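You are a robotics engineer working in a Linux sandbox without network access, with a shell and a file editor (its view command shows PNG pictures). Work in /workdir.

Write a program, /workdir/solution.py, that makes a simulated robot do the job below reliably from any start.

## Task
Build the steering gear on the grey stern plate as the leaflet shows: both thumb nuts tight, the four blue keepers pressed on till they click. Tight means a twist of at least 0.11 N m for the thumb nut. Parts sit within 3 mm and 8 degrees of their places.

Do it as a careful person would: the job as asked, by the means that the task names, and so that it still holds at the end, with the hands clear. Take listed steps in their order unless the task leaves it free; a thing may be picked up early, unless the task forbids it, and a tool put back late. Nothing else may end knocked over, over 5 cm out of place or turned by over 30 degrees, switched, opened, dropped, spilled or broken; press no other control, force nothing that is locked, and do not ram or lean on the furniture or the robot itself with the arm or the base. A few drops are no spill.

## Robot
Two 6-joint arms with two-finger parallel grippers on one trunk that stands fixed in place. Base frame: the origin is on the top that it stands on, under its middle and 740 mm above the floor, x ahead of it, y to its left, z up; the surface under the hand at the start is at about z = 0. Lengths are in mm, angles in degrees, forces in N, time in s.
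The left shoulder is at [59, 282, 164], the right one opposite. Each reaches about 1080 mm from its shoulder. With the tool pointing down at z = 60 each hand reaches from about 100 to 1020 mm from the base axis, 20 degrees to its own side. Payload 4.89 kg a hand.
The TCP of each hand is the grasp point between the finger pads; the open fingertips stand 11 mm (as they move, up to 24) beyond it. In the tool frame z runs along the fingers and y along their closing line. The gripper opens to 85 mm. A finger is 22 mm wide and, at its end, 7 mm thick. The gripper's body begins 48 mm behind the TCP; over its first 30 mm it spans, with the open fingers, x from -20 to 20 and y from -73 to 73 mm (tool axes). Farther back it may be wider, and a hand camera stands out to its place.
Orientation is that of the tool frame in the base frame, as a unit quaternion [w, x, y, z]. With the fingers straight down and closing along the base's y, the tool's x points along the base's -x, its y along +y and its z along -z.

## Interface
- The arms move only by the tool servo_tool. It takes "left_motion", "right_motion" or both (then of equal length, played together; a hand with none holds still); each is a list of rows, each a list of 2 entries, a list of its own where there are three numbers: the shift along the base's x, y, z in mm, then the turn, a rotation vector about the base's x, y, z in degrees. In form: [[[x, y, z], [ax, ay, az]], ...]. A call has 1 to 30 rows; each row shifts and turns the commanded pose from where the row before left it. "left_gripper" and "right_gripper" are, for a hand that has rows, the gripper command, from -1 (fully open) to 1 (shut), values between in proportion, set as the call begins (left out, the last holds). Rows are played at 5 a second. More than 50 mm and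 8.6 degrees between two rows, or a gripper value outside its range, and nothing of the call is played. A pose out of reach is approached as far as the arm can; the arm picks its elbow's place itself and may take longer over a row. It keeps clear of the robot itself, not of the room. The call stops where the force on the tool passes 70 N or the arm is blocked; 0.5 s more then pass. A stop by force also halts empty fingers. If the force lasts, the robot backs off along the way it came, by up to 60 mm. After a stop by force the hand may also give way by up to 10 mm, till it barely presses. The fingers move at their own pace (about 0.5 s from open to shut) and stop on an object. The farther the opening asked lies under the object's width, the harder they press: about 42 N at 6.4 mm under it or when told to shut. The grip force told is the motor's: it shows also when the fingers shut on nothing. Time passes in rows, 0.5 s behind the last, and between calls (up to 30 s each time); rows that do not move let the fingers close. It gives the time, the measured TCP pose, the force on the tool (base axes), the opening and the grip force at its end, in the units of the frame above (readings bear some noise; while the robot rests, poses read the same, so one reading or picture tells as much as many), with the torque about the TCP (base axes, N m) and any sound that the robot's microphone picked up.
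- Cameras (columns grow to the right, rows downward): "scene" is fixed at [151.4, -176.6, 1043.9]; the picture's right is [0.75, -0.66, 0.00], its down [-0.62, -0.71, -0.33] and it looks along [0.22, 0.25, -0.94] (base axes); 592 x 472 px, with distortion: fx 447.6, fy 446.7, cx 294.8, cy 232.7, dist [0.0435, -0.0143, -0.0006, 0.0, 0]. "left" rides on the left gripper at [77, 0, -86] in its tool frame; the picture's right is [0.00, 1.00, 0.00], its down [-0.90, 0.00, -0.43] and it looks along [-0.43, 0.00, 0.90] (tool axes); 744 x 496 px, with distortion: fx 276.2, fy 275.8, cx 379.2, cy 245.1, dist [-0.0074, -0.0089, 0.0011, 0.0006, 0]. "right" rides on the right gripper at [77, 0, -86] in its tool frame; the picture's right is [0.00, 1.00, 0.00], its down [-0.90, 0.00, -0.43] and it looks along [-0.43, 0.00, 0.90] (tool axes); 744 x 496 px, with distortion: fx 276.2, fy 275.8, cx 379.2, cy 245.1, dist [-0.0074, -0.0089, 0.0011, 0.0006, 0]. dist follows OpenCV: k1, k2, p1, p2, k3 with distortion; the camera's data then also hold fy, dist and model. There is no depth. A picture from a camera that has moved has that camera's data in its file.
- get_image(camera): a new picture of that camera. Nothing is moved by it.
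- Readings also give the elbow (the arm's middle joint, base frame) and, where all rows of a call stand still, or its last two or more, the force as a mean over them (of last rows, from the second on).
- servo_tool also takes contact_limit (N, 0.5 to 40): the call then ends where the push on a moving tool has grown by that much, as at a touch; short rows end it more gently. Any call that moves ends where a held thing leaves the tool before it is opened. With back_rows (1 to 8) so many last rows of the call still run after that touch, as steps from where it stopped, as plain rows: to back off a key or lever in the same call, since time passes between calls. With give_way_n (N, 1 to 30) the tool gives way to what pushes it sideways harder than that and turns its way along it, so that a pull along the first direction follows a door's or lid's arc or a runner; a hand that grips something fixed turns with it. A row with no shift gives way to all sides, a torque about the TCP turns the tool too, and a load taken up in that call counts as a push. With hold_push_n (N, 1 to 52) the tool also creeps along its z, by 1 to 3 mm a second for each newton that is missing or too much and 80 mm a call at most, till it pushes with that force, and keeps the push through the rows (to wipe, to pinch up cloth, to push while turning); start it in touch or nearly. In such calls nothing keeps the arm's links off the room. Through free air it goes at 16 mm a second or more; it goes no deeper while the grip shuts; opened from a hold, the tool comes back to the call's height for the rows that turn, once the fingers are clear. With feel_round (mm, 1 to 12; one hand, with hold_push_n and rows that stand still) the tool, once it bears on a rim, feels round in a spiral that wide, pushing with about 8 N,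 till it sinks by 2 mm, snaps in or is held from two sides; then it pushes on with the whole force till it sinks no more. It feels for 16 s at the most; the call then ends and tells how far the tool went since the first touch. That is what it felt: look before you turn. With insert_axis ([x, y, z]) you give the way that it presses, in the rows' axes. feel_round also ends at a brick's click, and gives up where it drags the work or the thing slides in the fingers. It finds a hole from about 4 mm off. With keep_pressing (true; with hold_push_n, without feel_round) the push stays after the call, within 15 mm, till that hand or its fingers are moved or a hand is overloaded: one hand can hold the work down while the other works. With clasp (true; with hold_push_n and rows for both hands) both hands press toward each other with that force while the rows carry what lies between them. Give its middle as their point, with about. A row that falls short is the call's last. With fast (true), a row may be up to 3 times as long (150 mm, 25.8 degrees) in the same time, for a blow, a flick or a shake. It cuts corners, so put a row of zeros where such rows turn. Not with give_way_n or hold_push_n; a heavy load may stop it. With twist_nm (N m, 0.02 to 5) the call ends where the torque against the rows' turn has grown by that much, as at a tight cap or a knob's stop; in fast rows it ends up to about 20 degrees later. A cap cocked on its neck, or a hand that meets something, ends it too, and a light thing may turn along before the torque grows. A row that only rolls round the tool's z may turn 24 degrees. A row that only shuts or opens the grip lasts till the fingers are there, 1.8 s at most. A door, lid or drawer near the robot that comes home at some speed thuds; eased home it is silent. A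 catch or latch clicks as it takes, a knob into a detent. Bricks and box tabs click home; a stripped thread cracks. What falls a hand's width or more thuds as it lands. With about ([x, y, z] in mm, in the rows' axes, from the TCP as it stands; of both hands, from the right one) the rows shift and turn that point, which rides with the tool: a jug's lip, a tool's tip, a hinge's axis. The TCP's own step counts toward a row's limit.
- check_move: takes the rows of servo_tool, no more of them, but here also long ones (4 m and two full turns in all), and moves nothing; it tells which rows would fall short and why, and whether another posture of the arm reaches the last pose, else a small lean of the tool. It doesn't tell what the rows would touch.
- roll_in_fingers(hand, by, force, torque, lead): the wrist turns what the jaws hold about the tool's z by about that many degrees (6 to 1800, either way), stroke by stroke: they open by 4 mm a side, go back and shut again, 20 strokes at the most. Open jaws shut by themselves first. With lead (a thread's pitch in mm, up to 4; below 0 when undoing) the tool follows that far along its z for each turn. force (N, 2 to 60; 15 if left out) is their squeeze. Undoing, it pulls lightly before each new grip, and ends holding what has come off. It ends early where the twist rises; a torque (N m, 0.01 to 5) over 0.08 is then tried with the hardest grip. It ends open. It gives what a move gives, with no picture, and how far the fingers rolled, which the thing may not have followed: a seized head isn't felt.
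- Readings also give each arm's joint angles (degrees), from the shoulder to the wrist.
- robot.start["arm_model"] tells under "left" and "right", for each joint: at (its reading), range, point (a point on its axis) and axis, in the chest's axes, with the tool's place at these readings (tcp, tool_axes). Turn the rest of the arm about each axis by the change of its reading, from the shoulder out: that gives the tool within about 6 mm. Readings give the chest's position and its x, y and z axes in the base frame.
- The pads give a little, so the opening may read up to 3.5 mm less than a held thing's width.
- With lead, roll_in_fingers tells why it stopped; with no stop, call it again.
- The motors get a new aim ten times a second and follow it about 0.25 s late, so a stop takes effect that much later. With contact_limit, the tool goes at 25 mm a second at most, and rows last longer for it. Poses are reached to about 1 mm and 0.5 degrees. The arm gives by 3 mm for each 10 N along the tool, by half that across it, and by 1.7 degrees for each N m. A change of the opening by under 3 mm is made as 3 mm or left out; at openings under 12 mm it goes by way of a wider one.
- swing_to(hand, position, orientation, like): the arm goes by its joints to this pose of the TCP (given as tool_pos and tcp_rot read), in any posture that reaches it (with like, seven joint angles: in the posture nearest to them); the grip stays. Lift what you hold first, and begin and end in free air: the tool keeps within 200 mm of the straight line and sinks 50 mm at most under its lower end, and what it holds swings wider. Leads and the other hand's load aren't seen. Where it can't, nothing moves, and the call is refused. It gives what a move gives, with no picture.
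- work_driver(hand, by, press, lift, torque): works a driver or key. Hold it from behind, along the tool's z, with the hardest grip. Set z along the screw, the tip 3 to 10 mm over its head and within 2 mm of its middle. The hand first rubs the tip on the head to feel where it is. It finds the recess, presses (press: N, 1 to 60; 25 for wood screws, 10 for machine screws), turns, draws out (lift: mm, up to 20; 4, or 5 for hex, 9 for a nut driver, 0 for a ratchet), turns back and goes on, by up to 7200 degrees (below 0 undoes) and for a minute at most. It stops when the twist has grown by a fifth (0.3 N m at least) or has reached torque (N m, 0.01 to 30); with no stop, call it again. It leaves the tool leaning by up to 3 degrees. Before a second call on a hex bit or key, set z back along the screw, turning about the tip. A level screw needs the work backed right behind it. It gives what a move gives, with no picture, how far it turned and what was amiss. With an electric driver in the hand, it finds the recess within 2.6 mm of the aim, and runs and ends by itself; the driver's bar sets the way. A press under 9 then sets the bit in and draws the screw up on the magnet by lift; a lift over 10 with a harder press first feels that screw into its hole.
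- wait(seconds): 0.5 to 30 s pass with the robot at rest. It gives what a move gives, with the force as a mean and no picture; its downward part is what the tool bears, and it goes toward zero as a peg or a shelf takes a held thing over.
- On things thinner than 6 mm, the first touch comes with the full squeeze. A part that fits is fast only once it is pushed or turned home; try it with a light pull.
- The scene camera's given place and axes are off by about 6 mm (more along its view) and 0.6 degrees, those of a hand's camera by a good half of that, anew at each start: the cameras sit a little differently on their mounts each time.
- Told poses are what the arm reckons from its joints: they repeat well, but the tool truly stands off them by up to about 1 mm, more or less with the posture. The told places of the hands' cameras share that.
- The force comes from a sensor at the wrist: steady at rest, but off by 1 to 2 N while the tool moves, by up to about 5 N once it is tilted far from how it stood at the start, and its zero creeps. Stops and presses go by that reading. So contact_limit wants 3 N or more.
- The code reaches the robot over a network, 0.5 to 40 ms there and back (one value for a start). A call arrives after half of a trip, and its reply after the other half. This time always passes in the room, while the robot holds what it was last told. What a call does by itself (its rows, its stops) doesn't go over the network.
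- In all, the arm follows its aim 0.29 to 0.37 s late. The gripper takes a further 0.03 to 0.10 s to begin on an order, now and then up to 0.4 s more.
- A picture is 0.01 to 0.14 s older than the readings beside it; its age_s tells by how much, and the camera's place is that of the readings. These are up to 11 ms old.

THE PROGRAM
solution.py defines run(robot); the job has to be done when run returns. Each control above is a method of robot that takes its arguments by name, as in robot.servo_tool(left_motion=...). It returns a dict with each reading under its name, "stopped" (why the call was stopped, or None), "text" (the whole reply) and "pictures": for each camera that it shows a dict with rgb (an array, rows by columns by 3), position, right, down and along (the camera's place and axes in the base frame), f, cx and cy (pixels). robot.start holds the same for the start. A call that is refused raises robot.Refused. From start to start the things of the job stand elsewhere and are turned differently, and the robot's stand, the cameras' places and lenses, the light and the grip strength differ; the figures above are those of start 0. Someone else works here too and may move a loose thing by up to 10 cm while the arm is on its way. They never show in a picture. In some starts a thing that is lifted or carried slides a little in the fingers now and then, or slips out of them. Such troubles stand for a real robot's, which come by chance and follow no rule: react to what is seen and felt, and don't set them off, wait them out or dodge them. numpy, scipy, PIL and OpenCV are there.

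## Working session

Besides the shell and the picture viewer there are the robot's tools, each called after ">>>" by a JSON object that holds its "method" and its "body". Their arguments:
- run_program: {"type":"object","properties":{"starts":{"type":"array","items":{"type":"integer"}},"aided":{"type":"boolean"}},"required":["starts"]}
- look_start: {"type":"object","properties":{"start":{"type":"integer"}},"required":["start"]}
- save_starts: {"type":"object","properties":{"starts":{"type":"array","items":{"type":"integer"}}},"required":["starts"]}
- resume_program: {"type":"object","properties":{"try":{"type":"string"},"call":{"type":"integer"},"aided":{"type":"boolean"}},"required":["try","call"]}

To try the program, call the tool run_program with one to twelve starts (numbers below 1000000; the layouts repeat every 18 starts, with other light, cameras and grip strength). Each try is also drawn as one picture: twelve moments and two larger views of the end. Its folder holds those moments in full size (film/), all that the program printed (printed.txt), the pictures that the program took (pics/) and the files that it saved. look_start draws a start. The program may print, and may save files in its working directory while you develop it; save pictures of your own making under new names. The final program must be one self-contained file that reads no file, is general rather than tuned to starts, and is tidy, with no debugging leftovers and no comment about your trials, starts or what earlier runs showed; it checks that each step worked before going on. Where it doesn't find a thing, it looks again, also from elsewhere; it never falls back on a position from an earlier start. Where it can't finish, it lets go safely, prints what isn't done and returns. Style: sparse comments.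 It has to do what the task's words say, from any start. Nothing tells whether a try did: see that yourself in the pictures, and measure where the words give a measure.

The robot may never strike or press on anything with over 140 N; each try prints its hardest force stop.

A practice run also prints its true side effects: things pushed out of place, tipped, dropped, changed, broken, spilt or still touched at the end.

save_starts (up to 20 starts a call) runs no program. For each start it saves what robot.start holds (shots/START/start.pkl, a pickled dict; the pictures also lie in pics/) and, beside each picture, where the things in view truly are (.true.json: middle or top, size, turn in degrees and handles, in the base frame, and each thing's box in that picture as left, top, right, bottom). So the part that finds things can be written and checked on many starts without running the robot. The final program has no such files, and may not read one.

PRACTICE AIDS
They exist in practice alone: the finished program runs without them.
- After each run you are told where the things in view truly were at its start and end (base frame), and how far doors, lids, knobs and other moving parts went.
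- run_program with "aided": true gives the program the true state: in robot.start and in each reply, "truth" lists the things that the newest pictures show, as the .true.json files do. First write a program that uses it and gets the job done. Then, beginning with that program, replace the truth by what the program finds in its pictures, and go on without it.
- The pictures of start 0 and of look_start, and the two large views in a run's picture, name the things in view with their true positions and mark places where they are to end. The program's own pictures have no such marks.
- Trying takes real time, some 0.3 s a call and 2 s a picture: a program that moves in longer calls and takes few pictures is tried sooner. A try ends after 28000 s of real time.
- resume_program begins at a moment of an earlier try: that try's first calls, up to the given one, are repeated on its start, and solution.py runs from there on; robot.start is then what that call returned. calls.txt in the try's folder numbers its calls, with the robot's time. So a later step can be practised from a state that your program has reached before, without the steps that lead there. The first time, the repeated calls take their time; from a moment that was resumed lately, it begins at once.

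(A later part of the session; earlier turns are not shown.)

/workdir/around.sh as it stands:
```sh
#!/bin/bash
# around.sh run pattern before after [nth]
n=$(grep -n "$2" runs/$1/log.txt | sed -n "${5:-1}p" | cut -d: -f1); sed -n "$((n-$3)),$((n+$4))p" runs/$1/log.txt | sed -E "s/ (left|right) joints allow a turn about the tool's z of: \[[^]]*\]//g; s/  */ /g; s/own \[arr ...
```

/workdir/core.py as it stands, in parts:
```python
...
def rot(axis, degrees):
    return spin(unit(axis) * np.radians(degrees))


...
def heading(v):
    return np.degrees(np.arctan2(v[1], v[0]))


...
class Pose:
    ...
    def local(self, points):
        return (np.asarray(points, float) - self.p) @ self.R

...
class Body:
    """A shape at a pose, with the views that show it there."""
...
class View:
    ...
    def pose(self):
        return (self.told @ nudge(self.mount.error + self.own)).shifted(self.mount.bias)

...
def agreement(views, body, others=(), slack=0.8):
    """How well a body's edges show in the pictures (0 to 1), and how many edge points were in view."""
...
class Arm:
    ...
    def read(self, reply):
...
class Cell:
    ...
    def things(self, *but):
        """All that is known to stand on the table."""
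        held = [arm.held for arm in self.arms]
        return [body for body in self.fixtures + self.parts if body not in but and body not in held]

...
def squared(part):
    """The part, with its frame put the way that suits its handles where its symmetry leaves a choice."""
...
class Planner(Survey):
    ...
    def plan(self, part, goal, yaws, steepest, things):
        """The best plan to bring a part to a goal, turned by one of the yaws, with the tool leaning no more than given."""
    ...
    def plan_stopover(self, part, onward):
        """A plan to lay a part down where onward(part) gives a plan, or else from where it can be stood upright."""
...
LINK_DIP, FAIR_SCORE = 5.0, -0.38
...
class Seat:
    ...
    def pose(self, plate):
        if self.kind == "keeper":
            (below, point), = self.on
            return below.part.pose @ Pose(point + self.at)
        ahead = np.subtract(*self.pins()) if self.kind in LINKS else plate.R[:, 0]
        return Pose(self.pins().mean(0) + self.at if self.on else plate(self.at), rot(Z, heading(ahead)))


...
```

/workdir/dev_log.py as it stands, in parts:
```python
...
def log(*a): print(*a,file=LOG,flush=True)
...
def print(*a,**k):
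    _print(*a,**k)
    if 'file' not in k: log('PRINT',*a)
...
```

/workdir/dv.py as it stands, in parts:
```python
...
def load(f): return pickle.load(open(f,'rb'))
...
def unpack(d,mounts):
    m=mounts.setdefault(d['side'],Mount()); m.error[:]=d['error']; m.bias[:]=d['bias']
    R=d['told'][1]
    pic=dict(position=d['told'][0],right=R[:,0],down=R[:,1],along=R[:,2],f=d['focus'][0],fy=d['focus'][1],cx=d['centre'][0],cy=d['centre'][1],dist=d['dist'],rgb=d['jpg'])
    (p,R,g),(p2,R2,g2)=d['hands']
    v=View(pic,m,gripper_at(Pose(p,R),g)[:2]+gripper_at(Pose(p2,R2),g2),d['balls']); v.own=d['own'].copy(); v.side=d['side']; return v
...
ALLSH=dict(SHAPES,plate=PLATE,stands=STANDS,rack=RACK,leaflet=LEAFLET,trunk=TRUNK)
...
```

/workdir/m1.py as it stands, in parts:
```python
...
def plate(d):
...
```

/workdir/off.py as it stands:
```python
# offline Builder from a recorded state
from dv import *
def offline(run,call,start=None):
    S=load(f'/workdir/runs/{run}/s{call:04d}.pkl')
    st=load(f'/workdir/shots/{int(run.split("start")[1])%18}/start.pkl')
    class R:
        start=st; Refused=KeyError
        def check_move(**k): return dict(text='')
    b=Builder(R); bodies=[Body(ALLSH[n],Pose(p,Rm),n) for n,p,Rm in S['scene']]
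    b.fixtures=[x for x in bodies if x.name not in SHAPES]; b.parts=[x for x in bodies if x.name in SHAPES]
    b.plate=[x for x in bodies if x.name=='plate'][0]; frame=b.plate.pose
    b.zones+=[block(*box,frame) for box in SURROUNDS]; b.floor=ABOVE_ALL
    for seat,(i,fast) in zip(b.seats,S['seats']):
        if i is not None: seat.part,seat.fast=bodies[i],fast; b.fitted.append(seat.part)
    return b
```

```bash
cd /workdir && export OMP_NUM_THREADS=1 && W=210 ./around.sh 030_start51 "PRINT Trouble" 14 3 | grep -v "wait\|glide<follow"; echo; W=210 ./around.sh 030_start63 "PRINT Trouble" 14 3 | grep -v "wait\|glide<follow"; echo;  W=250 ./around.sh 030_start58 "PRINT Trouble" 45 1 | grep -v "wait\|glide<follow\|CONFIRM"; echo; W=230 ./around.sh 030_start59 "PRINT Trouble" 40 1 | grep -v "wait\|glide<follow\|CONFIRM"
```

```text
PICK green tiller at [ -20.12 -105.33 13.07] left lean 6/20 score 0.48 tip [-0. -1.15 19.96] to [ -0.71 -294.65 10.09] cpu 176
#621 1067s l grip<take p[-75.25 1.21 145.27] F[-0.1 -1.8 -2. ] g24.9/0.1 
#626 1074s l glide<take p[ -28.26 -131.9 117.53] F[-0.4 -0.1 0.2] g24.9/0.0 
CONFIRM *gree 0.75/363 d0.6
#629 1077s l glide<take p[ -24.52 -127.61 58.54] F[-0.3 -0.2 0.6] g24.9/0.0 
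CONFIRM *gree 0.74/352 d0.2
#632 1079s l glide<take p[ -23.62 -127.1 54.04] F[-0.4 -0.3 1. ] g24.9/0.0 
#633 1080s l feel<take p[ -22.14 -125.85 39.65] F[-0.9 -0.7 1.4] g25.2/0.1 @ 6 (left hand): TOUCH
#634 1081s l take<pick p[ -23.04 -126.45 39.65] F[0.1 0.2 0.5] g24.9/0.1 
#635 1083s l take<pick p[ -25.61 -128.24 66.04] F[-0.8 0.1 0.2] g24.9/0.1 
PRINT Trouble while trying to fit the green tiller: the fingers met something on the way to the green tiller
#637 1086s l withdraw<recover p[ -28.28 -131.03 96.14] F[-0.7 0. 0.3] g24.9/0.0 
#638 1089s l withdraw<recover p[ -28.23 -130.82 159.64] F[-0.5 -0.2 0.3] g24.9/0.1 

PICK red tiller at [ 16.82 -326.26 6.16] right lean 58/30 score -0.10 tip [0. 3.61 7.15] to [ 0.68 50.13 63.93] cpu 124
#505 777s r grip<take p[ 23.78 -315.42 172.79] F[-0.4 0.5 -0.2] g24.9/0.2 
#508 783s r glide<take p[ 106.38 -379.09 69.44] F[-2.6 -0.7 2.5] g24.9/0.1 
CONFIRM *red 0.88/290 d2.1
#511 785s r glide<take p[ 64.73 -354.23 37.3 ] F[-2.5 -0.2 1.7] g24.9/0.2 
CONFIRM *red 0.84/293 d1.3
#514 788s r glide<take p[ 60.41 -351.83 33.62] F[-0.9 -0.5 1.5] g24.9/0.0 
#515 789s r feel<take p[ 43.96 -342.05 22.08] F[-2. -0.5 2.1] g24.9/0.1 
#516 791s r feel<take p[ 41.85 -340.86 21.29] F[-1.7 -0.9 2.3] g24.9/0.2 @ 4 (right hand): TOUCH
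#517 792s r take<pick p[ 42.65 -341.15 21.39] F[-1.5 -0.9 2.1] g24.9/0.1 
#518 794s r take<pick p[ 70.54 -357.92 40.38] F[-2.2 -0.1 1.4] g24.9/0.0 
PRINT Trouble while trying to fit the red tiller: the fingers met something on the way to the red tiller
#520 796s l withdraw<recover p[216.38 216.91 743.43] F[ 0.6 -0.5 1.1] g25.2/0.1 

#917 1331s l grip<release p[ 1.79 49.98 90.4 ] F[0.3 0.1 0.3] g24.4/0.0 
#918 1333s l release<straighten p[ 1.53 50.09 102.61] F[ 0.8 -0.4 -0.3] g24.4/0.0 
#919 1334s l release<straighten p[ 0.18 50.98 125.41] F[ 0.3 0. -0.5] g24.4/0.1 
REVIEW r64 4 ser 0.82 [-100.1 40.3 12.2] nut 0.84 [-100. -1.1 51.9] nut 0.82 [-100. 81.1 51.8] bus 0.80 [ 0.5 50. 35.1] bus 0.85 [ -0.8 -50.6 37.1] red 0.86 [ 0.3 49.9 63.9] y-13.4 t1.2 gre 0.85 [ -1.9 -51.1 64.5] y-2.6 t6.1 hor 0.86 [-100. 26.3 64.3
#940 1364s l grip<take p[ 26.24 204.93 419.81] F[0.5 0.8 0.8] g24.4/0.1 
#945 1371s l glide<take p[ -0.77 52.09 180.41] F[ 0.2 -0.2 0.2] g24.4/0.1 
#948 1373s l glide<take p[ -0.03 50.68 121.41] F[ 0.7 -0.3 0.2] g24.4/0.1 
#951 1376s l glide<take p[ 0.36 49.88 115.91] F[ 0.6 0. -0.1] g24.4/0.1 
#952 1378s l feel<take p[ 0.1 50.08 92.71] F[0.6 0. 0.3] g24.4/0.0 
#953 1379s l feel<take p[ 0.09 49.98 88.61] F[0.9 0.1 0.1] g24.4/0.0 
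#954 1380s l grip<take p[-0.01 49.98 88.71] F[ 0.6 -0.2 0.5] g16.0/33.7 
#955 1382s l straighten<in_line p[ 1.09 50.28 90.31] F[-2.8 -0.2 -1. ] g16.0/34.1 
#956 1384s l feel<straighten p[ 1.19 49.98 88.61] F[0.1 0.4 0. ] g16.0/33.7 @ 5 (left hand): TOUCH
#957 1385s l straighten<in_line p[ 1.19 49.98 88.61] F[0.5 0.6 0. ] g16.0/33.6 
#958 1386s l grip<release p[ 1.19 49.98 88.51] F[ 0.4 0.2 -0.1] g24.4/0.0 
#959 1388s l release<straighten p[ 1.12 50.18 100.71] F[ 0.1 -0.1 -0.1] g24.4/0.1 
#960 1389s l release<straighten p[ 0.19 49.98 124.41] F[ 0.4 -0.1 -0.1] g24.4/0.0 
REVIEW r67 4 ser 0.82 [-100.1 40.2 12.3] nut 0.84 [-100. -1.1 52.1] nut 0.82 [-100. 81.2 51.8] bus 0.83 [ 0.5 50. 36.6] bus 0.81 [ -1.1 -50.8 36.9] red 0.82 [ 1.2 49.7 63.7] y-1.8 t0.5 gre 0.82 [ -1.9 -51.1 64.6] y-0.3 t6.6 hor 0.86 [-100.1 26.2 64.4
PRINT Trouble while trying to fit the keeper: the parts don't sit as they did

MEASURE m62 keeper 0.75 at [-41.11 47.78 97.35] moved [-0.24 -2.34 1.51] [-3.59 5.34 -0.1 ] tilt 6.5 sup [(([-0.77, 50.22, 63.48]), np.float64(0.7))] 
#810 1226s r glide<line_up p[-43.78 49.16 111.56] F[-0.9 -1.3 -0.1] g14.1/25.7 
MEASURE m63 keeper 0.72 at [-40.89 49.38 84.37] moved [ 0.06 -0.01 -0.47] [ 0.51 -0.27 0.02] tilt 2.2 sup [(([-0.38, 50.1 , 63.98]), np.float64(0.7))] 
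#815 1229s r glide<line_up p[-43.38 51.36 112.56] F[-1.1 -1.6 -0.2] g14.1/25.7 
MEASURE m64 keeper 0.7 at [-41.06 50.39 85.62] moved [-0.16 0.14 0.18] [ 0.04 -0.06 -0.1 ] tilt 1.3 sup [(([-0.32, 50.1 , 64.06]), np.float64(0.6))] 
#820 1233s r glide<steer p[-42.59 51.76 111.16] F[-1.6 -1.7 0.2] g14.1/25.9 
#821 1236s r feel<tap_in p[-43.19 51.75 107.36] F[-3.2 -1.8 3.4] g14.1/25.7 
#822 1237s r feel<push_home p[-43.09 52.05 106.66] F[-2. -1.3 1. ] g14.1/25.1 @ 6 (right hand): TOUCH
#823 1238s r push_home<insert p[-43.09 52.15 106.66] F[-1.9 -1.3 0.9] g14.1/25.8 
#824 1240s r glide<insert p[-43.17 52.16 117.96] F[-1.4 -1.6 -1. ] g14.1/25.8 
MEASURE m65 keeper 0.73 at [-41. 50.36 91.29] moved [-0.04 -0.6 0.37] [-1.99 1.74 -0.12] tilt 3.9 sup [(([-0.35, 50.19, 63.97]), np.float64(-0.1))] 
#829 1243s r glide<line_up p[-42.48 51.36 112.26] F[-1.6 -1.8 -0.2] g14.1/26.5 
MEASURE m66 keeper 0.71 at [-39.86 50.47 85.77] moved [-0.16 -0.08 0.16] [-0.53 0.26 -0.03] tilt 2.3 sup [(([-0.35, 50.01, 63.77]), np.float64(-0.4))] 
#834 1248s r glide<steer p[-42.49 52.56 110.96] F[-1.5 -1.2 0.4] g14.1/25.7 
#835 1249s r glide<steer p[-43.19 51.96 110.76] F[-1.3 -1. -0.3] g14.1/25.7 
#836 1252s r feel<tap_in p[-43.79 51.85 106.26] F[-2.9 -1.8 3. ] g14.1/25.8 
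#837 1253s r feel<push_home p[-44.1 52.05 106.06] F[-2. -1.6 0.9] g13.7/25.4 @ 5 (right hand): TOUCH
#838 1254s r push_home<insert p[-43.99 51.95 105.96] F[-1.5 -1.7 0.1] g13.7/26.2 
#839 1256s r glide<insert p[-44.07 52.16 118.26] F[-1.6 -0.9 -0.6] g13.7/26.0 
MEASURE m67 keeper 0.76 at [-41.58 51.2 91.72] moved [-0.07 0.17 0.05] [ 0.35 0.58 -0.04] tilt 2.4 sup [(([-0.16, 50.34, 63.53]), np.float64(-0.7))] 
#844 1260s r glide<line_up p[-42.18 52.06 112.56] F[-1.3 -1.5 -0.2] g13.7/26.2 
MEASURE m68 keeper 0.68 at [-39.65 51.27 85.87] moved [ 0.1 -0.01 -0.15] [-0.36 -0.47 0.02] tilt 2.2 sup [(([-0.19, 50.2 , 63.62]), np.float64(-1.2))] 
#849 1264s r glide<steer p[-42.99 52.96 111.26] F[-2. -1.5 -0.1] g13.7/26.0 
#850 1266s r glide<steer p[-42.49 52.76 111.26] F[-1.7 -0.8 -0.1] g13.7/25.5 
#851 1268s r feel<tap_in p[-43.2 52.75 106.66] F[-3.5 -1.1 3. ] g13.7/25.8 
#852 1269s r feel<push_home p[-43.5 52.85 106.46] F[-1.7 -1.1 0.5] g13.7/25.9 @ 4 (right hand): TOUCH
#853 1270s r push_home<insert p[-43.5 52.85 106.56] F[-1.7 -1.3 -0.4] g13.7/25.7 
#854 1272s r glide<insert p[-43.57 52.96 118.86] F[-1.3 -1.5 -0.7] g13.7/25.2 
PRINT Trouble while trying to fit the keeper: the keeper doesn't go in
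```

```bash
cd /workdir && export OMP_NUM_THREADS=1 && cat > t46.py <<'E'
from off import *
import glob,os,sys,core
for run in sys.argv[1:]:
    calls=sorted(int(f[-8:-4]) for f in glob.glob(f'runs/{run}/s[0-9]*.pkl'))
    out=[]
    for call in calls:
        b=offline(run,call)
        seat=next((s for s in b.seats if not s.part),None)
        if not seat: break
        if any(s.kind=='nut' and s.part and not s.fast for s in b.seats): continue
        goal=seat.pose(b.plate.pose); goal=Pose(goal.p,rot(Z,heading(goal.R[:,0])))
        r=[]
        for berth in (0,24):
            core.FOREARM_BERTH=berth; sc=[]
            for part in [squared(p) for p in b.things(*b.fitted) if p.name==seat.kind]:
                b.costs={}; p=b.plan(part,goal,seat.yaws,seat.steepest,b.things(part)); sc.append(p.score if p else -9)
            if max(sc,default=0)<FAIR_SCORE:
                part=[squared(p) for p in b.things(*b.fitted) if p.name==seat.kind][0]; b.costs={}
                p=b.plan_stopover(part,lambda body:b.plan(body,goal,seat.yaws,seat.steepest,b.things(part))); sc=[100+p.score if p else -99]
            r.append(round(max(sc,default=0),2))
        if abs(r[0]-r[1])>0.005 or r[1]<-5: out.append((seat.kind,*map(float,r)))
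    print(run,out,flush=True)
E
(timeout 560 python3 t46.py 030_start50 030_start51 030_start52 030_start53 030_start57 > /tmp/a.txt 2>&1 &  timeout 560 python3 t46.py 030_start58 030_start59 030_start61 030_start63 > /tmp/b.txt 2>&1; wait); cat /tmp/a.txt /tmp/b.txt | tail -20 | cut -c1-250
```

```text
030_start50 []
030_start51 [('bush', 99.8, 99.93)]
030_start52 [('red tiller', -0.37, 100.68)]
030_start53 []
030_start57 [('red tiller', 100.75, 100.74)]
030_start58 []
030_start59 []
030_start61 [('nut', 100.04, 100.0), ('nut', 100.04, 100.0)]
030_start63 []
```

```bash
cd /workdir && sed -n '640,900p' runs/030_start58/log.txt | grep "STEP\|MEASURE\|REVIEW\|PRINT\|PICK\|FIND" | sed -E "s/own \[array.*//; s/np.float64//g; s/array//g; s/ser [^r]*red/red/; s/  */ /g" | cut -c1-330
```

```text
REVIEW r52 4 red 0.86 [-1.2 50. 64. ] y-13.1 t1.3 gre 0.86 [ 0.5 -50.1 64.1] y1.0 t1.5 hor 0.87 [-99.7 26.5 63.9] y0.1 t0.2 tie 0.76 [-38.4 3.2 68.6]
PICK drag link at [84.75 0.33 12.32] left lean 3/0 score 0.73 tip [10. 0. -1.] to [-69.85 -12.46 67.64] cpu 138
MEASURE m55 drag link 0.92 at [-72.43 -12.2 96.57] moved [-1.96 0.21 0.53] [ 0.1 3.73 -0.3 ] tilt 3.9 sup [(([ 0.69, -50.47, 63.75]), (0.7)), (([-99.7 , 26.52, 63.99]), (-0.1))] 
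MEASURE m56 drag link 0.89 at [-69.5 -12.49 85.61] moved [-0.43 -0.27 0.25] [-0.07 -0.91 0.14] tilt 0.8 sup [(([ 0.67, -50.49, 63.71]), (0.7)), (([-99.75, 26.51, 64.2 ]), (0.2))] 
MEASURE m57 drag link 0.92 at [-68.78 -11.12 89.94] moved [ 0.43 0.13 -0.24] [-0.28 0.35 0.01] tilt 0.6 sup [(([ -0.03, -50. , 63.78]), (-2.3)), (([-99.78, 26.35, 63.94]), (0.0))] 
MEASURE m58 drag link 0.9 at [-69.14 -10.44 84.62] moved [-0.11 -0.03 -0.03] [-0.09 -0.74 0.04] tilt 0.7 sup [(([ -0.33, -49.12, 63.92]), (-1.4)), (([-99.7 , 26.41, 63.97]), (-0.2))] 
MEASURE m59 drag link 0.92 at [-69.78 -13.21 89.09] moved [0.04 0.14 0.41] [-0.66 0.11 -0.12] tilt 1.0 sup [(([ -2.7 , -49.63, 64.69]), (-0.3)), (([-99.55, 26.24, 64.19]), (-3.3))] 
MEASURE m60 drag link 0.9 at [-71.83 -12.38 82.74] moved [ 0.05 -0.14 -0.48] [-0.01 -0.69 -0.2 ] tilt 0.8 sup [(([ -4.08, -48.45, 65.96]), (0.8)), (([-99.56, 26.25, 63.98]), (-3.2))] 
MEASURE m61 drag link 0.93 at [-71.3 -13.36 65.91] moved [ 0.24 0.07 -0.41] [2.09 0.47 1.71] tilt 5.3 sup [(([ -3.02, -49.47, 66.06]), (0.8)), (([-99.96, 26.12, 64.3 ]), (-2.9))] 
STEP fit the keeper call 898 t 1305.1 cpu 143
REVIEW r64 4 red 0.86 [ 0.3 49.9 63.9] y-13.4 t1.2 gre 0.85 [ -1.9 -51.1 64.5] y-2.6 t6.1 hor 0.86 [-100. 26.3 64.3] y1.4 t2.4 tie 0.72 [-39.5 3.8 67.7] dra 0.92 [-71.2 -10.2 66. ]
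REVIEW r67 4 red 0.82 [ 1.2 49.7 63.7] y-1.8 t0.5 gre 0.82 [ -1.9 -51.1 64.6] y-0.3 t6.6 hor 0.86 [-100.1 26.2 64.4] y-0.9 t2.8 dra 0.93 [-70.8 -12.3 66. ]
PRINT Trouble while trying to fit the keeper: the parts don't sit as they did
STEP fit the tie bar call 985 t 1424.7 cpu 159
REVIEW r68 4 red 0.82 [ 1.2 49.8 63.7] y-1.7 t0.6 gre 0.81 [ -1.9 -51.1 64.6] y-0.4 t6.2 hor 0.86 [-100.1 26.2 64.5] y-1.1 t2.8 dra 0.93 [-70.8 -12.3 66. ]
STEP fit the tie bar call 1002 t 1446.2 cpu 162
REVIEW r71 4 red 0.83 [ 1.1 49.8 63.9] y-1.6 t0.5 gre 0.81 [ 0.3 -50. 64.1] y0.5 t1.5 hor 0.86 [-100.1 26.2 64.5] y-0.6 t3.0 dra 0.93 [-69.6 -12.3 68.3]
FIND 4 {'tie bar': 1} [('tie ', 0.9, ([-35., -1., 71.]), 1)]
PICK tie bar at [-34.88 -1.07 68.99] right lean 1/0 score 0.78 tip [ 0. 0. -1.] to [-39.47 0.1 68.18] cpu 168
MEASURE m75 tie bar 0.91 at [-38.44 -0.02 97.55] moved [ 0.84 -0.51 0.73] [-0.22 0.82 -0.35] tilt 0.9 sup [(([ 0.32, 50.02, 64.17]), (-2.0)), (([ 0.09, -50.04, 64.11]), (1.5))] 
MEASURE m76 tie bar 0.89 at [-39.95 -0.09 85.89] moved [0.16 0.05 0.02] [-0.23 -0.42 0.06] tilt 0.5 sup [(([ 0.16, 50.15, 63.98]), (-1.9)), (([ 0.47, -50.27, 63.8 ]), (1.3))] 
```

```bash
cd /workdir && n=$(grep -n "STEP fit the tie bar" runs/030_start58/log.txt | head -1 | cut -d: -f1); sed -n "$n,642p" runs/030_start58/log.txt | grep -v "wait\|glide<follow\|CONFIRM\|<take" | sed -E "s/ (left|right) joints allow a turn about the tool's z of: \[[^]]*\]//g; s/own \[array.*//; s/np.float64//g; s/array//g; s/ser [^r]*red/red/; s/ T\[[^]]*\]//; s/  */ /g" | cut -c1-260; echo; for f in runs/02[35]_start*/log.txt runs/030_start*/log.txt; do grep -c "hook_on" $f; done | tr '\n' ' '
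```

```text
STEP fit the tie bar call 590 t 858.3 cpu 115
PICK tie bar at [127.08 6.48 12.19] right lean 1/0 score 0.78 tip [ 0. 0. -1.] to [-39.85 0.23 67.81] cpu 118
#604 879s r serv glide<pick p[127.27 6.64 40.55] F[-0.4 0.1 -2.1] g8.7/33.9 
#605 880s r serv glide<pick p[127.06 6.54 71.25] F[ 0.6 -0.2 -1.8] g8.7/33.8 
#610 888s l serv grip<post_watcher p[-74.86 122.67 420. ] F[1.1 0.4 1. ] g19.9/0.1 
MEASURE m45 tie bar 0.92 at [-39.06 -0.07 96.42] moved [ 1.17 -0.06 -0.23] [ 0.07 -0. -0.4 ] tilt 0.2 sup [(([ 1.33, 50.17, 63.67]), (-1.1)), (([ -0.45, -49.42, 63.69]), (0.5))] 
#618 904s r serv glide<line_up p[-40.22 1.35 109.21] F[ 0.1 0.1 -1.3] g8.7/33.6 
MEASURE m46 tie bar 0.92 at [-39.41 1.1 85.35] moved [ 0.02 0.31 -0.37] [ 0.11 -0.37 -0.05] tilt 0.1 sup [(([ 1.53, 50.23, 63.66]), (-1.0)), (([ -0.46, -49.41, 63.6 ]), (0.4))] 
#623 908s r serv glide<steer p[-40.32 1.45 109.71] F[ 0.2 0. -1.2] g8.7/33.5 
#624 910s r serv feel<tap_in p[-40.93 1.85 105.11] F[-1.4 0.5 2.5] g8.7/33.7 
#625 912s r serv glide<steer p[-40.43 1.05 105.71] F[-2. 0.1 1. ] g8.7/33.9 
#626 914s r serv feel<tap_in p[-40.94 1.45 102.11] F[-5. -0.3 4.8] g9.2/33.8 
#627 915s r serv tap_in<hook_on p[-41.24 1.65 102.61] F[-2.2 0.1 1.4] g9.2/33.3 
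#628 917s r serv glide<steer p[-40.03 1.15 104.51] F[ 0.7 0.3 -1.5] g8.7/33.5 
#629 919s r serv feel<tap_in p[-40.84 1.35 103.41] F[-0.1 -0.1 -1. ] g8.7/33.8 stopped in row 6 (right hand): TOUCH
#630 920s r serv tap_in<hook_on p[-40.43 1.35 105.71] F[ 0.4 -0.1 -1.3] g8.7/34.2 
#631 921s r serv glide<steer p[-40.54 1.55 104.61] F[ 0. -0.1 -1.3] g8.7/33.7 
#632 923s r serv feel<tap_in p[-40.74 1.95 102.91] F[-0.5 0.1 -0.4] g8.7/34.1 stopped in row 7 (right hand): TOUCH
#633 924s r serv tap_in<hook_on p[-40.33 2.15 105.91] F[ 0.5 0.2 -1.4] g8.7/33.8 
#634 926s r serv glide<steer p[-40.33 1.15 105.11] F[ 0.6 0.2 -1.6] g8.7/33.8 
#635 927s r serv glide<steer p[-40.53 1.55 105.01] F[ 0. 0.5 -1.8] g8.7/33.2 
#636 930s r serv feel<tap_in p[-41.34 2.04 103.01] F[ 0.4 0.4 -0.2] g8.7/33.4 stopped in row 8 (right hand): TOUCH
#637 931s r serv tap_in<hook_on p[-41.13 1.45 104.71] F[ 0. 0.1 -1.3] g8.7/33.7 
#638 932s r serv glide<steer p[-40.93 1.05 104.61] F[ 0.3 0. -1.3] g8.7/34.4 
#639 934s r serv glide<steer p[-40.93 0.95 104.41] F[ 0.4 -0.2 -1.5] g8.7/33.4 
#640 936s r serv feel<tap_in p[-41.24 1.25 103.21] F[-0.6 0. 0.7] g8.7/34.0 stopped in row 7 (right hand): TOUCH
#641 937s r serv tap_in<hook_on p[-40.13 0.75 105.11] F[ 0.3 -0.8 -1. ] g8.7/33.5 
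#642 939s r serv glide<steer p[-40.23 1.05 105.01] F[ 0.4 0.6 -1.3] g8.7/33.9 
#643 940s r serv glide<steer p[-40.43 0.45 104.81] F[ 1. 0.2 -1.4] g8.7/34.0 
#644 942s r serv feel<tap_in p[-41.13 0.75 103.91] F[0. 0.3 0. ] g8.7/32.9 stopped in row 5 (right hand): TOUCH
#645 943s r serv tap_in<hook_on p[-40.83 0.85 105.81] F[ 0.1 -0.3 -2. ] g8.7/33.3 
#646 945s r serv glide<steer p[-39.53 1.25 104.91] F[ 0.4 0.4 -1.3] g8.7/34.0 
#647 946s r serv glide<steer p[-40.03 0.65 104.51] F[ 0.2 -0.5 -1.6] g8.7/34.1 
#648 948s r serv feel<tap_in p[-41.14 1.65 103.41] F[-0.2 -0.2 -0.6] g8.7/33.7 stopped in row 6 (right hand): TOUCH
#649 949s r serv tap_in<hook_on p[-40.13 1.35 105.91] F[-0.1 -0.4 -2.1] g8.7/34.0 
#650 951s r serv glide<steer p[-39.94 2.45 105.21] F[ 0.8 0.5 -1.3] g8.7/33.6 
#651 952s r serv glide<steer p[-40.23 1.45 105.01] F[ 0.5 0.4 -1.5] g8.7/34.0 
#652 954s r serv feel<tap_in p[-40.74 1.35 103.41] F[0.4 0.9 0.1] g8.7/33.8 stopped in row 6 (right hand): TOUCH
#653 955s r serv tap_in<hook_on p[-40.13 1.75 105.81] F[ 0.7 0.2 -1.2] g8.7/33.6 
#654 957s r serv glide<steer p[-40.54 2.75 105.01] F[ 0.4 0.5 -1.5] g8.7/33.5 
#655 959s r serv glide<steer p[-40.14 2.05 104.81] F[ 0.6 0. -1.6] g8.7/33.4 
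#656 961s r serv feel<tap_in p[-40.84 2.25 103.41] F[-0.2 0.1 -0.9] g8.7/34.1 stopped in row 8 (right hand): TOUCH
#657 962s r serv tap_in<hook_on p[-40.14 2.85 105.21] F[ 0.7 -0.3 -1.4] g8.7/33.6 
#658 963s r serv glide<steer p[-40.74 1.95 105.11] F[ 0.2 -0.1 -1.8] g8.7/33.6 
#659 965s r serv feel<tap_in p[-41.74 2.44 103.22] F[-0.5 0.4 0.2] g8.7/33.8 stopped in row 8 (right hand): TOUCH
#660 966s r serv tap_in<hook_on p[-40.14 1.95 105.11] F[ 0.3 0.1 -1.9] g8.7/33.8 
#661 968s r serv glide<steer p[-41.13 1.35 105.01] F[ 0.4 0.1 -2.3] g8.7/33.9 
#662 970s r serv feel<tap_in p[-41.54 1.44 103.32] F[-0.3 0.3 -0.4] g8.7/33.5 stopped in row 8 (right hand): TOUCH
#663 971s r serv tap_in<hook_on p[-40.73 1.25 104.91] F[ 0.1 0.3 -2. ] g8.7/33.8 
#664 973s r serv glide<steer p[-40.63 0.65 104.91] F[ 0.1 0.7 -1.5] g8.7/34.2 
#665 974s r serv glide<steer p[-40.63 0.45 104.81] F[ 0. -0.1 -1.7] g8.7/33.8 
#666 976s r serv feel<tap_in p[-41.34 0.94 103.12] F[-0.4 0.1 -0.5] g8.7/34.1 stopped in row 7 (right hand): TOUCH
#667 977s r serv tap_in<hook_on p[-40.93 -0.05 104.91] F[ 0.4 -0.3 -1.5] g8.7/34.2 
#668 979s r serv glide<steer p[-40.83 -0.25 104.91] F[ 0.8 0. -1.3] g8.7/34.5 
#669 981s r serv glide<steer p[-39.93 0.05 104.81] F[ 0.5 -0.1 -1.6] g8.7/34.1 
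#670 982s r serv feel<tap_in p[-40.23 0.25 103.31] F[ 0.4 0. -0.4] g8.7/33.9 stopped in row 6 (right hand): TOUCH
#671 983s r serv tap_in<hook_on p[-40.23 0.45 105.61] F[ 0.9 0. -2. ] g8.7/33.9 
#672 985s r serv glide<steer p[-40.33 0.45 104.71] F[ 0.2 0.4 -1. ] g8.7/33.8 
#673 987s r serv glide<steer p[-39.93 0.95 104.51] F[ 0. 0.2 -1.9] g8.7/33.8 
#674 989s r serv feel<tap_in p[-40.14 0.95 103.01] F[ 0.7 -0.5 0.3] g8.7/34.4 stopped in row 7 (right hand): TOUCH
#675 990s r serv tap_in<hook_on p[-40.13 0.75 105.01] F[ 0.9 -0.5 -0.8] g8.7/34.1 
#676 991s r serv glide<insert p[-40.21 1.15 114.71] F[ 0.6 0. -2.4] g8.7/33.9 
MEASURE m47 tie bar 0.93 at [-39.36 -0.2 91.52] moved [ 0.04 -0.32 0.55] [2.68 0.52 0.15] tilt 1.0 sup [(([ 1.46, 49.89, 63.6 ]), (-2.6)), (([ -1.87, -49.58, 64.27]), (-1.0))] 
#681 995s r serv glide<line_up p[-41.93 2.54 107.72] F[ 0.8 0.1 -2.2] g8.7/33.5 
MEASURE m48 tie bar 0.92 at [-40.68 1.09 84.46] moved [ 0.07 0.21 -0.3 ] [-0.04 -0.54 -0.14] tilt 0.8 sup [(([ 1.53, 49.83, 63.56]), (-2.7)), (([ -1.89, -49.55, 64.11]), (-0.9))] 
#686 999s r serv glide<steer p[-41.53 3.95 108.42] F[ 1. 0.1 -1.4] g8.7/33.7 
#687 1000s r serv glide<steer p[-41.13 3.15 108.71] F[ 0.7 0.4 -0.7] g8.7/33.9 
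#688 1003s r serv feel<tap_in p[-41.44 3.14 103.82] F[-0.2 -0.4 0.7] g8.7/34.1 
#689 1004s r serv glide<steer p[-41.84 2.04 103.32] F[ 0.5 0.1 -1.4] g8.7/34.0 
#690 1006s r serv glide<steer p[-41.54 3.34 103.52] F[ 0. -0.6 -1.6] g8.7/33.4 
#691 1008s r serv feel<tap_in p[-42.05 3.64 101.92] F[ 0.9 0.2 -0.1] g8.7/34.2 stopped in row 8 (right hand): TOUCH
#692 1009s r serv tap_in<hook_on p[-41.44 2.64 103.82] F[ 0.5 0.6 -1.7] g8.7/33.2 
#693 1011s r serv glide<steer p[-41.44 2.34 103.22] F[ 0.6 0.2 -1.3] g8.7/33.4 
#694 1012s r serv glide<steer p[-41.74 3.04 103.22] F[ 1.3 0.1 -1.4] g8.7/33.7 
#695 1014s r serv feel<tap_in p[-41.55 3.64 102.12] F[ 0.6 0.1 -0.1] g8.7/34.7 stopped in row 7 (right hand): TOUCH
#696 1015s r serv tap_in<hook_on p[-41.64 3.44 104.12] F[ 0.7 0.3 -1.8] g8.7/33.5 
#697 1017s r serv glide<steer p[-41.34 3.04 103.31] F[ 0.7 -0.2 -1.7] g8.7/33.7 
#698 1019s r serv glide<steer p[-41.55 3.44 103.22] F[ 0.6 -0.3 -1.5] g8.7/34.3 
#699 1021s r serv feel<tap_in p[-41.65 3.84 101.62] F[0.6 0.5 0.1] g8.7/34.0 stopped in row 7 (right hand): TOUCH
#700 1022s r serv tap_in<hook_on p[-41.75 3.94 103.72] F[ 1. -0.2 -2.3] g8.7/33.8 
#701 1023s r serv glide<steer p[-42.04 2.74 103.62] F[-0.2 0.1 -1.2] g8.7/33.8 
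#702 1025s r serv glide<steer p[-42.15 3.04 102.92] F[ 0. -0.1 -1.9] g8.7/34.0 
#703 1027s r serv feel<tap_in p[-41.95 3.84 101.82] F[ 0.4 -0.4 -0.1] g8.7/33.9 stopped in row 7 (right hand): TOUCH
#704 1028s r serv tap_in<hook_on p[-41.95 3.94 103.62] F[ 1. -0.4 -1.6] g8.7/34.3 
#705 1030s r serv glide<steer p[-41.74 2.74 103.72] F[ 1.4 0.3 -1.7] g8.7/33.9 
#706 1031s r serv glide<steer p[-41.84 1.94 102.92] F[ 0.9 -0.2 -2. ] g8.7/33.9 
#707 1034s r serv feel<tap_in p[-41.85 2.64 101.42] F[0.6 0.2 0.3] g8.7/33.2 stopped in row 8 (right hand): TOUCH
#708 1034s r serv tap_in<hook_on p[-42.04 2.64 103.42] F[ 0.8 -0.6 -1.8] g8.7/34.0 
#709 1036s r serv glide<steer p[-41.84 2.34 103.42] F[ 1. -0.2 -1.3] g8.7/33.7 
#710 1038s r serv glide<steer p[-41.74 2.14 103.52] F[ 0. 0.1 -1.4] g8.7/34.2 
#711 1040s r serv feel<tap_in p[-41.55 2.74 101.02] F[ 1.1 0.2 -0.8] g8.7/34.0 stopped in row 8 (right hand): TOUCH
#712 1041s r serv tap_in<hook_on p[-41.64 2.84 103.32] F[ 0.3 0.1 -1.9] g8.7/34.0 
#713 1043s r serv glide<steer p[-41.04 3.05 103.11] F[ 0.9 -0.9 -2. ] g8.7/33.7 
#714 1044s r serv glide<steer p[-40.94 2.95 103.11] F[ 0.8 0. -1.4] g8.7/33.8 
#715 1046s r serv feel<tap_in p[-41.05 3.15 101.51] F[ 0. 0.1 -0.6] g8.7/34.1 stopped in row 7 (right hand): TOUCH
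#716 1047s r serv tap_in<hook_on p[-40.84 2.75 103.71] F[ 1. -0.5 -1.8] g8.7/34.0 
#717 1049s r serv glide<steer p[-41.25 3.75 103.51] F[ 1.2 -0.3 -1. ] g8.7/34.0 
#718 1051s r serv feel<tap_in p[-41.55 3.84 101.22] F[0.3 0.6 0.5] g8.7/33.5 stopped in row 8 (right hand): TOUCH
#719 1052s r serv tap_in<hook_on p[-40.84 2.75 103.31] F[ 0.8 0.8 -1.5] g8.7/34.0 
#720 1054s r serv glide<steer p[-41.15 3.65 103.21] F[ 0.4 0.4 -2.5] g8.7/33.8 
#721 1055s r serv glide<steer p[-41.85 3.84 103.32] F[ 1.4 0.3 -1.9] g8.7/34.5 
#722 1058s r serv feel<tap_in p[-41.86 4.24 100.82] F[ 0.5 -0.2 0.2] g8.7/34.1 stopped in row 8 (right hand): TOUCH
#723 1059s r serv tap_in<hook_on p[-42.05 4.44 102.72] F[ 0.7 0.6 -2.1] g8.7/33.7 
#724 1060s r serv glide<steer p[-42.15 3.54 102.82] F[ 0.9 -0.1 -1.5] g8.7/33.8 
#725 1063s r serv feel<tap_in p[-42.16 4.14 100.62] F[ 0.7 -0.3 0.1] g8.7/34.0 stopped in row 8 (right hand): TOUCH
#726 1064s r serv tap_in<hook_on p[-41.75 2.94 102.72] F[ 0.2 0.1 -2. ] g8.7/33.3 
#727 1065s r serv glide<steer p[-42.24 2.74 103.32] F[ 0.5 0. -1.7] g8.7/33.7 
#728 1068s r serv feel<tap_in p[-42.45 3.04 100.72] F[0.1 0. 0.1] g8.7/33.8 stopped in row 8 (right hand): TOUCH
#729 1069s r serv tap_in<hook_on p[-42.24 2.04 102.42] F[-0.6 0.4 -1.7] g8.7/33.6 
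#730 1070s r serv glide<steer p[-42.04 1.94 102.42] F[-0.1 0.8 -1.6] g8.7/33.8 
#731 1073s r serv feel<tap_in p[-41.75 2.34 100.52] F[ 0. 0. -0.6] g8.7/33.8 stopped in row 8 (right hand): TOUCH
#732 1074s r serv tap_in<hook_on p[-42.04 2.34 102.62] F[ 0.2 0.3 -2. ] g8.7/33.7 
#733 1075s r serv glide<steer p[-41.64 1.34 103.62] F[ 0. 0.6 -2. ] g8.7/33.9 
#734 1077s r serv glide<steer p[-41.54 1.34 103.62] F[ 0.4 0.9 -2. ] g8.7/33.6 
#735 1079s r serv feel<tap_in p[-41.55 1.24 98.02] F[ 0.6 0.6 -1.3] g8.7/34.1 
#736 1081s r serv hook_on<insert p[-41.85 0.94 99.12] F[-0.2 -0.5 -2. ] g8.7/34.0 
#737 1082s r serv feel<push_home p[-41.67 1.04 91.72] F[ 0.9 -0.5 0.8] g8.7/34.3 
#738 1083s r serv feel<push_home p[-41.67 1.04 91.52] F[ 0.4 -0.2 1.2] g8.7/33.8 
#739 1084s r serv feel<push_home p[-41.67 1.24 91.32] F[0. 0.3 4.4] g8.7/33.8 
#740 1086s r serv feel<push_home p[-41.78 1.04 88.42] F[-1.2 0.2 5.4] g9.2/33.7 
#741 1087s r serv push_home<insert p[-41.68 1.04 88.72] F[1.2 0.3 0.5] g9.2/33.6 
#742 1088s r serv grip<release p[-41.78 1.04 87.62] F[ 0.1 0.4 -1.4] g17.9/0.1 
#743 1090s r serv release<fit_part p[-41.95 1.74 100.12] F[ 0.5 0.9 -1.8] g17.9/0.0 
#744 1091s r serv release<fit_part p[-41.78 1.55 123.22] F[-0.2 0.4 -1.7] g17.9/0.1 
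MEASURE m49 tie bar 0.94 at [-40.63 0.24 65.97] moved [0.02 0.04 0.25] [-1.22 -4.05 0.29] tilt 4.3 sup [(([ 1.11, 49.95, 63.78]), (-2.7)), (([ -2.3 , -49.81, 64.36]), (-0.5))] 
STEP fit the drag link call 748 t 1092.7 cpu 124
#765 1120s r serv straighten<in_line p[ 0.61 -50.01 91.51] F[-5.2 -0.5 -0.3] g16.0/33.8 
#766 1122s r serv feel<straighten p[ 0.81 -49.91 90.11] F[-4.3 -1.9 1.5] g16.0/34.0 
#767 1122s r serv straighten<in_line p[ 0.81 -49.91 90.11] F[-0.5 -0.5 -1.1] g16.0/33.7 
#768 1124s r serv grip<release p[ 0.81 -49.91 90.11] F[ 0. 0. -1.2] g24.4/0.0 
#769 1125s r serv release<straighten p[ 0.54 -50.11 102.01] F[ 1.3 0.1 -1.9] g24.4/0.1 
#770 1126s r serv release<straighten p[ -0.19 -50.4 125.21] F[ 0.3 -0.3 -2. ] g24.4/0.0 

2 2 2 2 2 2 2 2 2 2 2 0 2 1 0 2 2 2 6 2 2 2 2 34 2 2 2 
```

```bash
cd /workdir && export OMP_NUM_THREADS=1 && sed -n 57,75p dv.py; cat sm.py; cat > t47.py <<'E'
from dv import *
import re,os
rows=[]
for f in sorted(glob.glob('runs/030_start*/log.txt')+glob.glob('runs/023_start*/log.txt')):
    run=f.split('/')[1]; L=open(f).read().split('\n'); out=[]
    for i,l in enumerate(L):
        m=re.match(r'MEASURE (m\d+) (tie bar|drag link)',l)
        if m and 'fit_part' in L[i-1]:
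            d=load(f'runs/{run}/{m[1]}.pkl'); M={}
            vs=[unpack(x,M) for x in d['views']]
            bodies=[Body(ALLSH[n],Pose(p,R),n) for n,p,R in d['after']]
            part=bodies[d['part']]; sup=[bodies[k] for k in d['supports']]
            pins=[(-40,0,4.5),(-40,0,4.5)] if m[2]=='tie bar' else [(-70,0,4.5),(30,0,4.5)]
            off=[np.abs(part.pose.local(s.pose(p)))[:2]-(part.shape.high[0]-7,0) for s,p in zip(sup,pins)]
            out.append(f"{m[1]} {agreement(vs,part,bodies,slack=1.0)[0]:.2f} "+' '.join(f"{agreement(vs,s,bodies,slack=1.0)[0]:.2f}/{np.linalg.norm(o):.1f}" for s,o in zip(sup,off)))
    print(run,' | '.join(out))
E
python3 t47.py 2>&1 | tail -20 | cut -c1-200; python3 sm.py 030_start58 75 m48 m49 2>&1 | tail -3
```

```text
ALLSH=dict(SHAPES,plate=PLATE,stands=STANDS,rack=RACK,leaflet=LEAFLET,trunk=TRUNK)
def rec(run,name,when='after'):
    d=load(f'/workdir/runs/{run}/{name}.pkl'); M={}
    vs=[unpack(x,M) for x in d['views']]
    for v,x in zip(vs,d['views']): v.mount.grey=x['grey']
    B=[Body(ALLSH[n],Pose(p,R),n) for n,p,R in d.get(when,d['before'])]
    return vs,B,(B[d['part']] if 'part' in d else None),[B[i] for i in d.get('supports',[])],d
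# sm.py run half name... : overlay sheet of recorded measurements
from dv import *
import sys
ims=[]; half=float(sys.argv[2]); size=400 if len(sys.argv)<7 else 330
for n in sys.argv[3:]:
    raw=n.endswith('r'); run=sys.argv[1]
    if ':' in n: run,n=n.split(':')
    vs,B,part,sup,_=rec(run,n.rstrip('r'))
    near=[b for b in B if b.name not in('leaflet','trunk','stands','rack') and b.distance(part.middle[None])[0]<half*1.5]
    ims+=[show(v,part.middle-Z*half*0.25,half,[] if raw else near,size=size,label=n+v.side[0]) for v in vs]
sheet(ims,4,'v/a.png')
023_start36 
023_start37 
023_start38 
023_start39 
023_start40 
023_start41 
023_start42 
023_start44 
023_start46 
030_start50 
030_start51 
030_start52 
030_start53 
030_start57 
030_start58 
030_start59 
030_start61 
030_start63 
```

View /workdir/v/a.png

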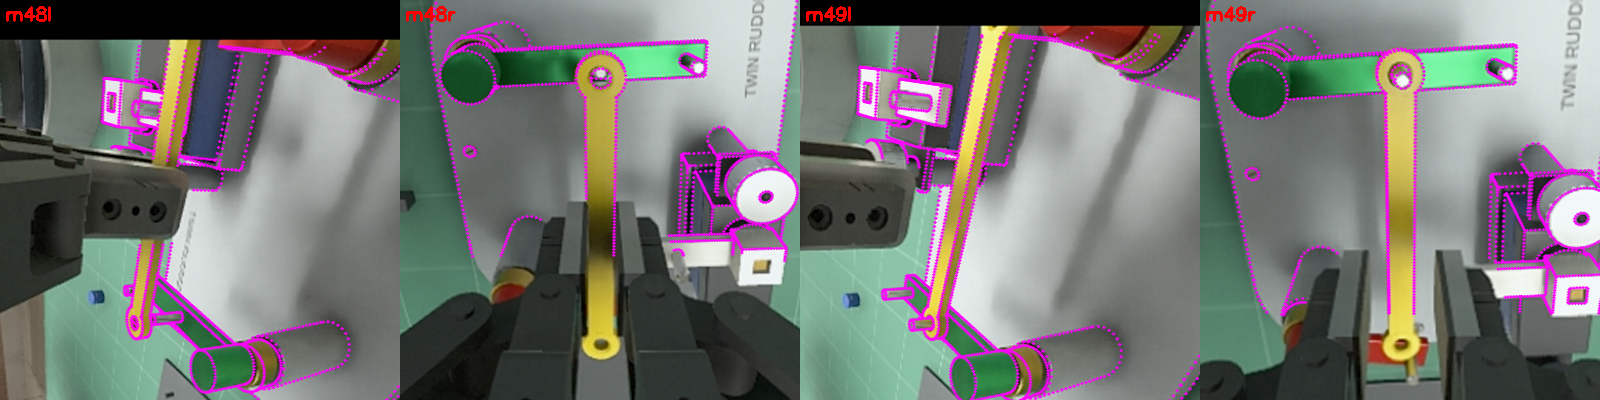

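```bash
cd /workdir && export OMP_NUM_THREADS=1 && sed -i "s/if m and 'fit_part' in L\[i-1\]:/if m and 'fit_part' in ''.join(L[i-3:i]):/" t47.py && python3 t47.py 2>&1 | tail -20 | cut -c1-200; cat > t48.py <<'E'
from dv import *
allo=[]
for f in sorted(glob.glob('runs/030_start*/r*.pkl')+glob.glob('runs/023_start*/r*.pkl')):
    d=load(f); B={n:Pose(p,R) for n,p,R in d['after']}
    for k,half,pins in (('tie bar',50,(('red tiller',-40),('green tiller',-40))),('drag link',38,(('green tiller',-70),('horn',30)))):
        if k in B and B[k].p[2]>55 and all(n in B for n,_ in pins):
            o=max(np.linalg.norm(np.abs(B[k].local(B[n]((x,0,4.5))))[:2]-(half,0)) for n,x in pins)
            span=np.linalg.norm(np.subtract(*[B[n]((x,0,19)) for n,x in pins]))-2*half
            allo.append((round(o,1),round(span,1),f[5:],k))
allo.sort(); print(len(allo),np.percentile([a[0] for a in allo],[50,90,97])); print(allo[-8:])
E
python3 t48.py | tail | cut -c1-900; grep -n "def in_sight" -A16 src/d_vision.py; grep -n "def outline" -A26 src/d_vision.py;  grep -n "def agreement" -A26 src/d_vision.py
```

```text
023_start36 m51 0.94 0.76/1.1 0.78/0.3 | m56 0.91 0.75/0.2 0.83/0.2
023_start37 m50 0.93 0.81/1.0 0.82/0.2 | m55 0.92 0.81/0.7 0.90/0.4
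023_start38 m57 0.90 0.79/0.9 0.81/0.6 | m62 0.91 0.79/0.3 0.82/0.5
023_start39 m64 0.89 0.71/0.7 0.79/0.0 | m69 0.92 0.77/0.7 0.84/0.5
023_start40 m60 0.93 0.78/1.1 0.77/0.3 | m65 0.91 0.72/0.1 0.81/0.3
023_start41 m51 0.91 0.80/0.6 0.81/1.3 | m56 0.90 0.76/0.2 0.85/0.3
023_start42 m47 0.94 0.83/0.8 0.85/0.3 | m52 0.94 0.84/0.8 0.89/0.6
023_start44 m59 0.94 0.79/0.7 0.85/0.4 | m64 0.93 0.80/0.2 0.85/0.3
023_start46 m53 0.91 0.81/0.6 0.86/0.1 | m58 0.92 0.80/0.7 0.88/0.5
030_start50 m57 0.94 0.79/0.9 0.84/0.4 | m62 0.92 0.80/0.8 0.87/0.3
030_start51 m63 0.94 0.69/0.9 0.81/0.5 | m68 0.91 0.78/0.2 0.80/0.5
030_start52 m48 0.92 0.78/0.2 0.82/0.7 | m53 0.89 0.73/0.4 0.86/0.6
030_start53 m50 0.93 0.88/0.6 0.87/0.4 | m55 0.91 0.81/0.6 0.88/0.4
030_start57 m60 0.94 0.81/1.1 0.83/0.4 | m65 0.91 0.85/0.9 0.88/0.1
030_start58 m49 0.94 0.47/1.8 0.85/0.5 | m61 0.93 0.75/0.5 0.87/0.3 | m77 0.96 0.81/1.2 0.81/0.5
030_start59 m54 0.90 0.77/0.4 0.81/0.8 | m59 0.90 0.75/0.5 0.83/0.2
030_start61 m61 0.92 0.79/0.2 0.87/1.5 | m66 0.91 0.75/0.6 0.86/0.3
030_start63 m53 0.93 0.82/0.5 0.79/0.5 | m61 0.93 0.81/0.1 0.88/0.5
251 [0.6  0.9  1.05]
[(np.float64(1.1), np.float64(-1.0), '023_start41/r94.pkl', 'drag link'), (np.float64(1.1), np.float64(-0.5), '023_start41/r89.pkl', 'drag link'), (np.float64(1.1), np.float64(0.6), '023_start44/r107.pkl', 'drag link'), (np.float64(1.2), np.float64(0.4), '030_start59/r110.pkl', 'drag link'), (np.float64(1.3), np.float64(0.7), '023_start39/r104.pkl', 'drag link'), (np.float64(1.4), np.float64(0.4), '023_start39/r99.pkl', 'drag link'), (np.float64(6.0), np.float64(9.4), '030_start58/r64.pkl', 'tie bar'), (np.float64(6.6), np.float64(10.3), '030_start58/r52.pkl', 'tie bar')]
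24:def in_sight(eye, points, bodies, balls):
25-    """Which points neither the bodies nor the balls hide from the eye."""
26-    lengths = np.linalg.norm(points - eye, axis=1, keepdims=True)
27-    rays = (points - eye) / lengths
28-
29-    def through(centres, radii):
30-        along = np.clip(rays @ (centres - eye).T, 0, lengths)
31-        return ((centres - eye) ** 2).sum(1) - 2 * along * (rays @ (centres - eye).T) + along ** 2 < radii ** 2
32-
33-    seen = ~through(balls[:, :3], balls[:, 3]).any(1)
34-    bodies = list(bodies)
35-    if bodies:
36-        near = through(np.array([b.middle for b in bodies]), np.array([b.shape.radius + 1 for b in bodies]))
37-        for body, test in zip(bodies, near.T):
38-            test = test & seen
39-            if test.any():
40-                grow, slack = (0.6, 0.3) if body.name == "gripper" else (-0.1, 0.6)
133:    def outline(self, body, others=()):
134-        """A body's visible edge points, their pixels and their normals in the picture."""
135-        eye = body.pose.local(self.pose.p)
136-        points, tangents, seen = body.shape.edges(eye)
137-        seen[seen] = ~body.shape.hides(eye, points[seen])
138-        points, tangents = body.pose(points[seen]), tangents[seen] @ body.pose.R.T
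139-        seen = self.shows(points, others) & (np.abs((unit(points - self.pose.p) * tangents).sum(1)) < 0.97)
140-        points, tangents = points[seen], tangents[seen]
141-        uv = self.project(points)
142-        along = self.project(points + 0.05 * tangents) - uv
143-        return points, uv, unit(along[:, ::-1] * (1, -1))
144-
145-    def edges_near(self, image, uv, normals, reach):
146-        """Offsets and strengths (0 to 1) of the edges that cross each point's normal."""
147-        steps = np.arange(-reach - 1, reach + 1.01, 0.5)
148-        profile = 0
149-        for side in (-1, 0, 1):
150-            at = (uv + side * normals[:, ::-1] * (1, -1))[:, None] + steps[:, None] * normals[:, None]
151-            at = at.astype(np.float32)
152-            profile = profile + cv2.remap(image, at[..., 0], at[..., 1], cv2.INTER_CUBIC,
153-                                          borderMode=cv2.BORDER_REPLICATE) / 3
154-        slope = np.linalg.norm(profile[:, 2:] - profile[:, :-2], axis=2)
155-        before, peak, after = slope[:, :-2], slope[:, 1:-1], slope[:, 2:]
156-        offsets = steps[2:-2] + 0.25 * (before - after) / np.minimum(before - 2 * peak + after, -1e-6)
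157-        strength = np.maximum(peak / self.noise - 1.5, 0)
158-        is_peak = (peak >= before) & (peak > after)
159-        return np.where(is_peak, offsets, 0), np.where(is_peak, strength / (strength + 4), 0)
217:def agreement(views, body, others=(), slack=0.8):
218-    """How well a body's edges show in the pictures (0 to 1), and how many edge points were in view."""
219-    scores = [np.zeros(0)]
220-    for view in views:
221-        _, uv, normals = view.outline(body, [b for b in others if b is not body])
222-        if len(uv):
223-            offsets, strengths = view.edges_near(view.smooth(), uv, normals, 2.5)
224-            scores.append((np.minimum(1, 2 * strengths) * np.exp(-0.5 * (offsets / slack) ** 2)).max(1))
225-    scores = np.concatenate(scores)
226-    return (scores.mean() if len(scores) else 0.0), len(scores)
227-
```

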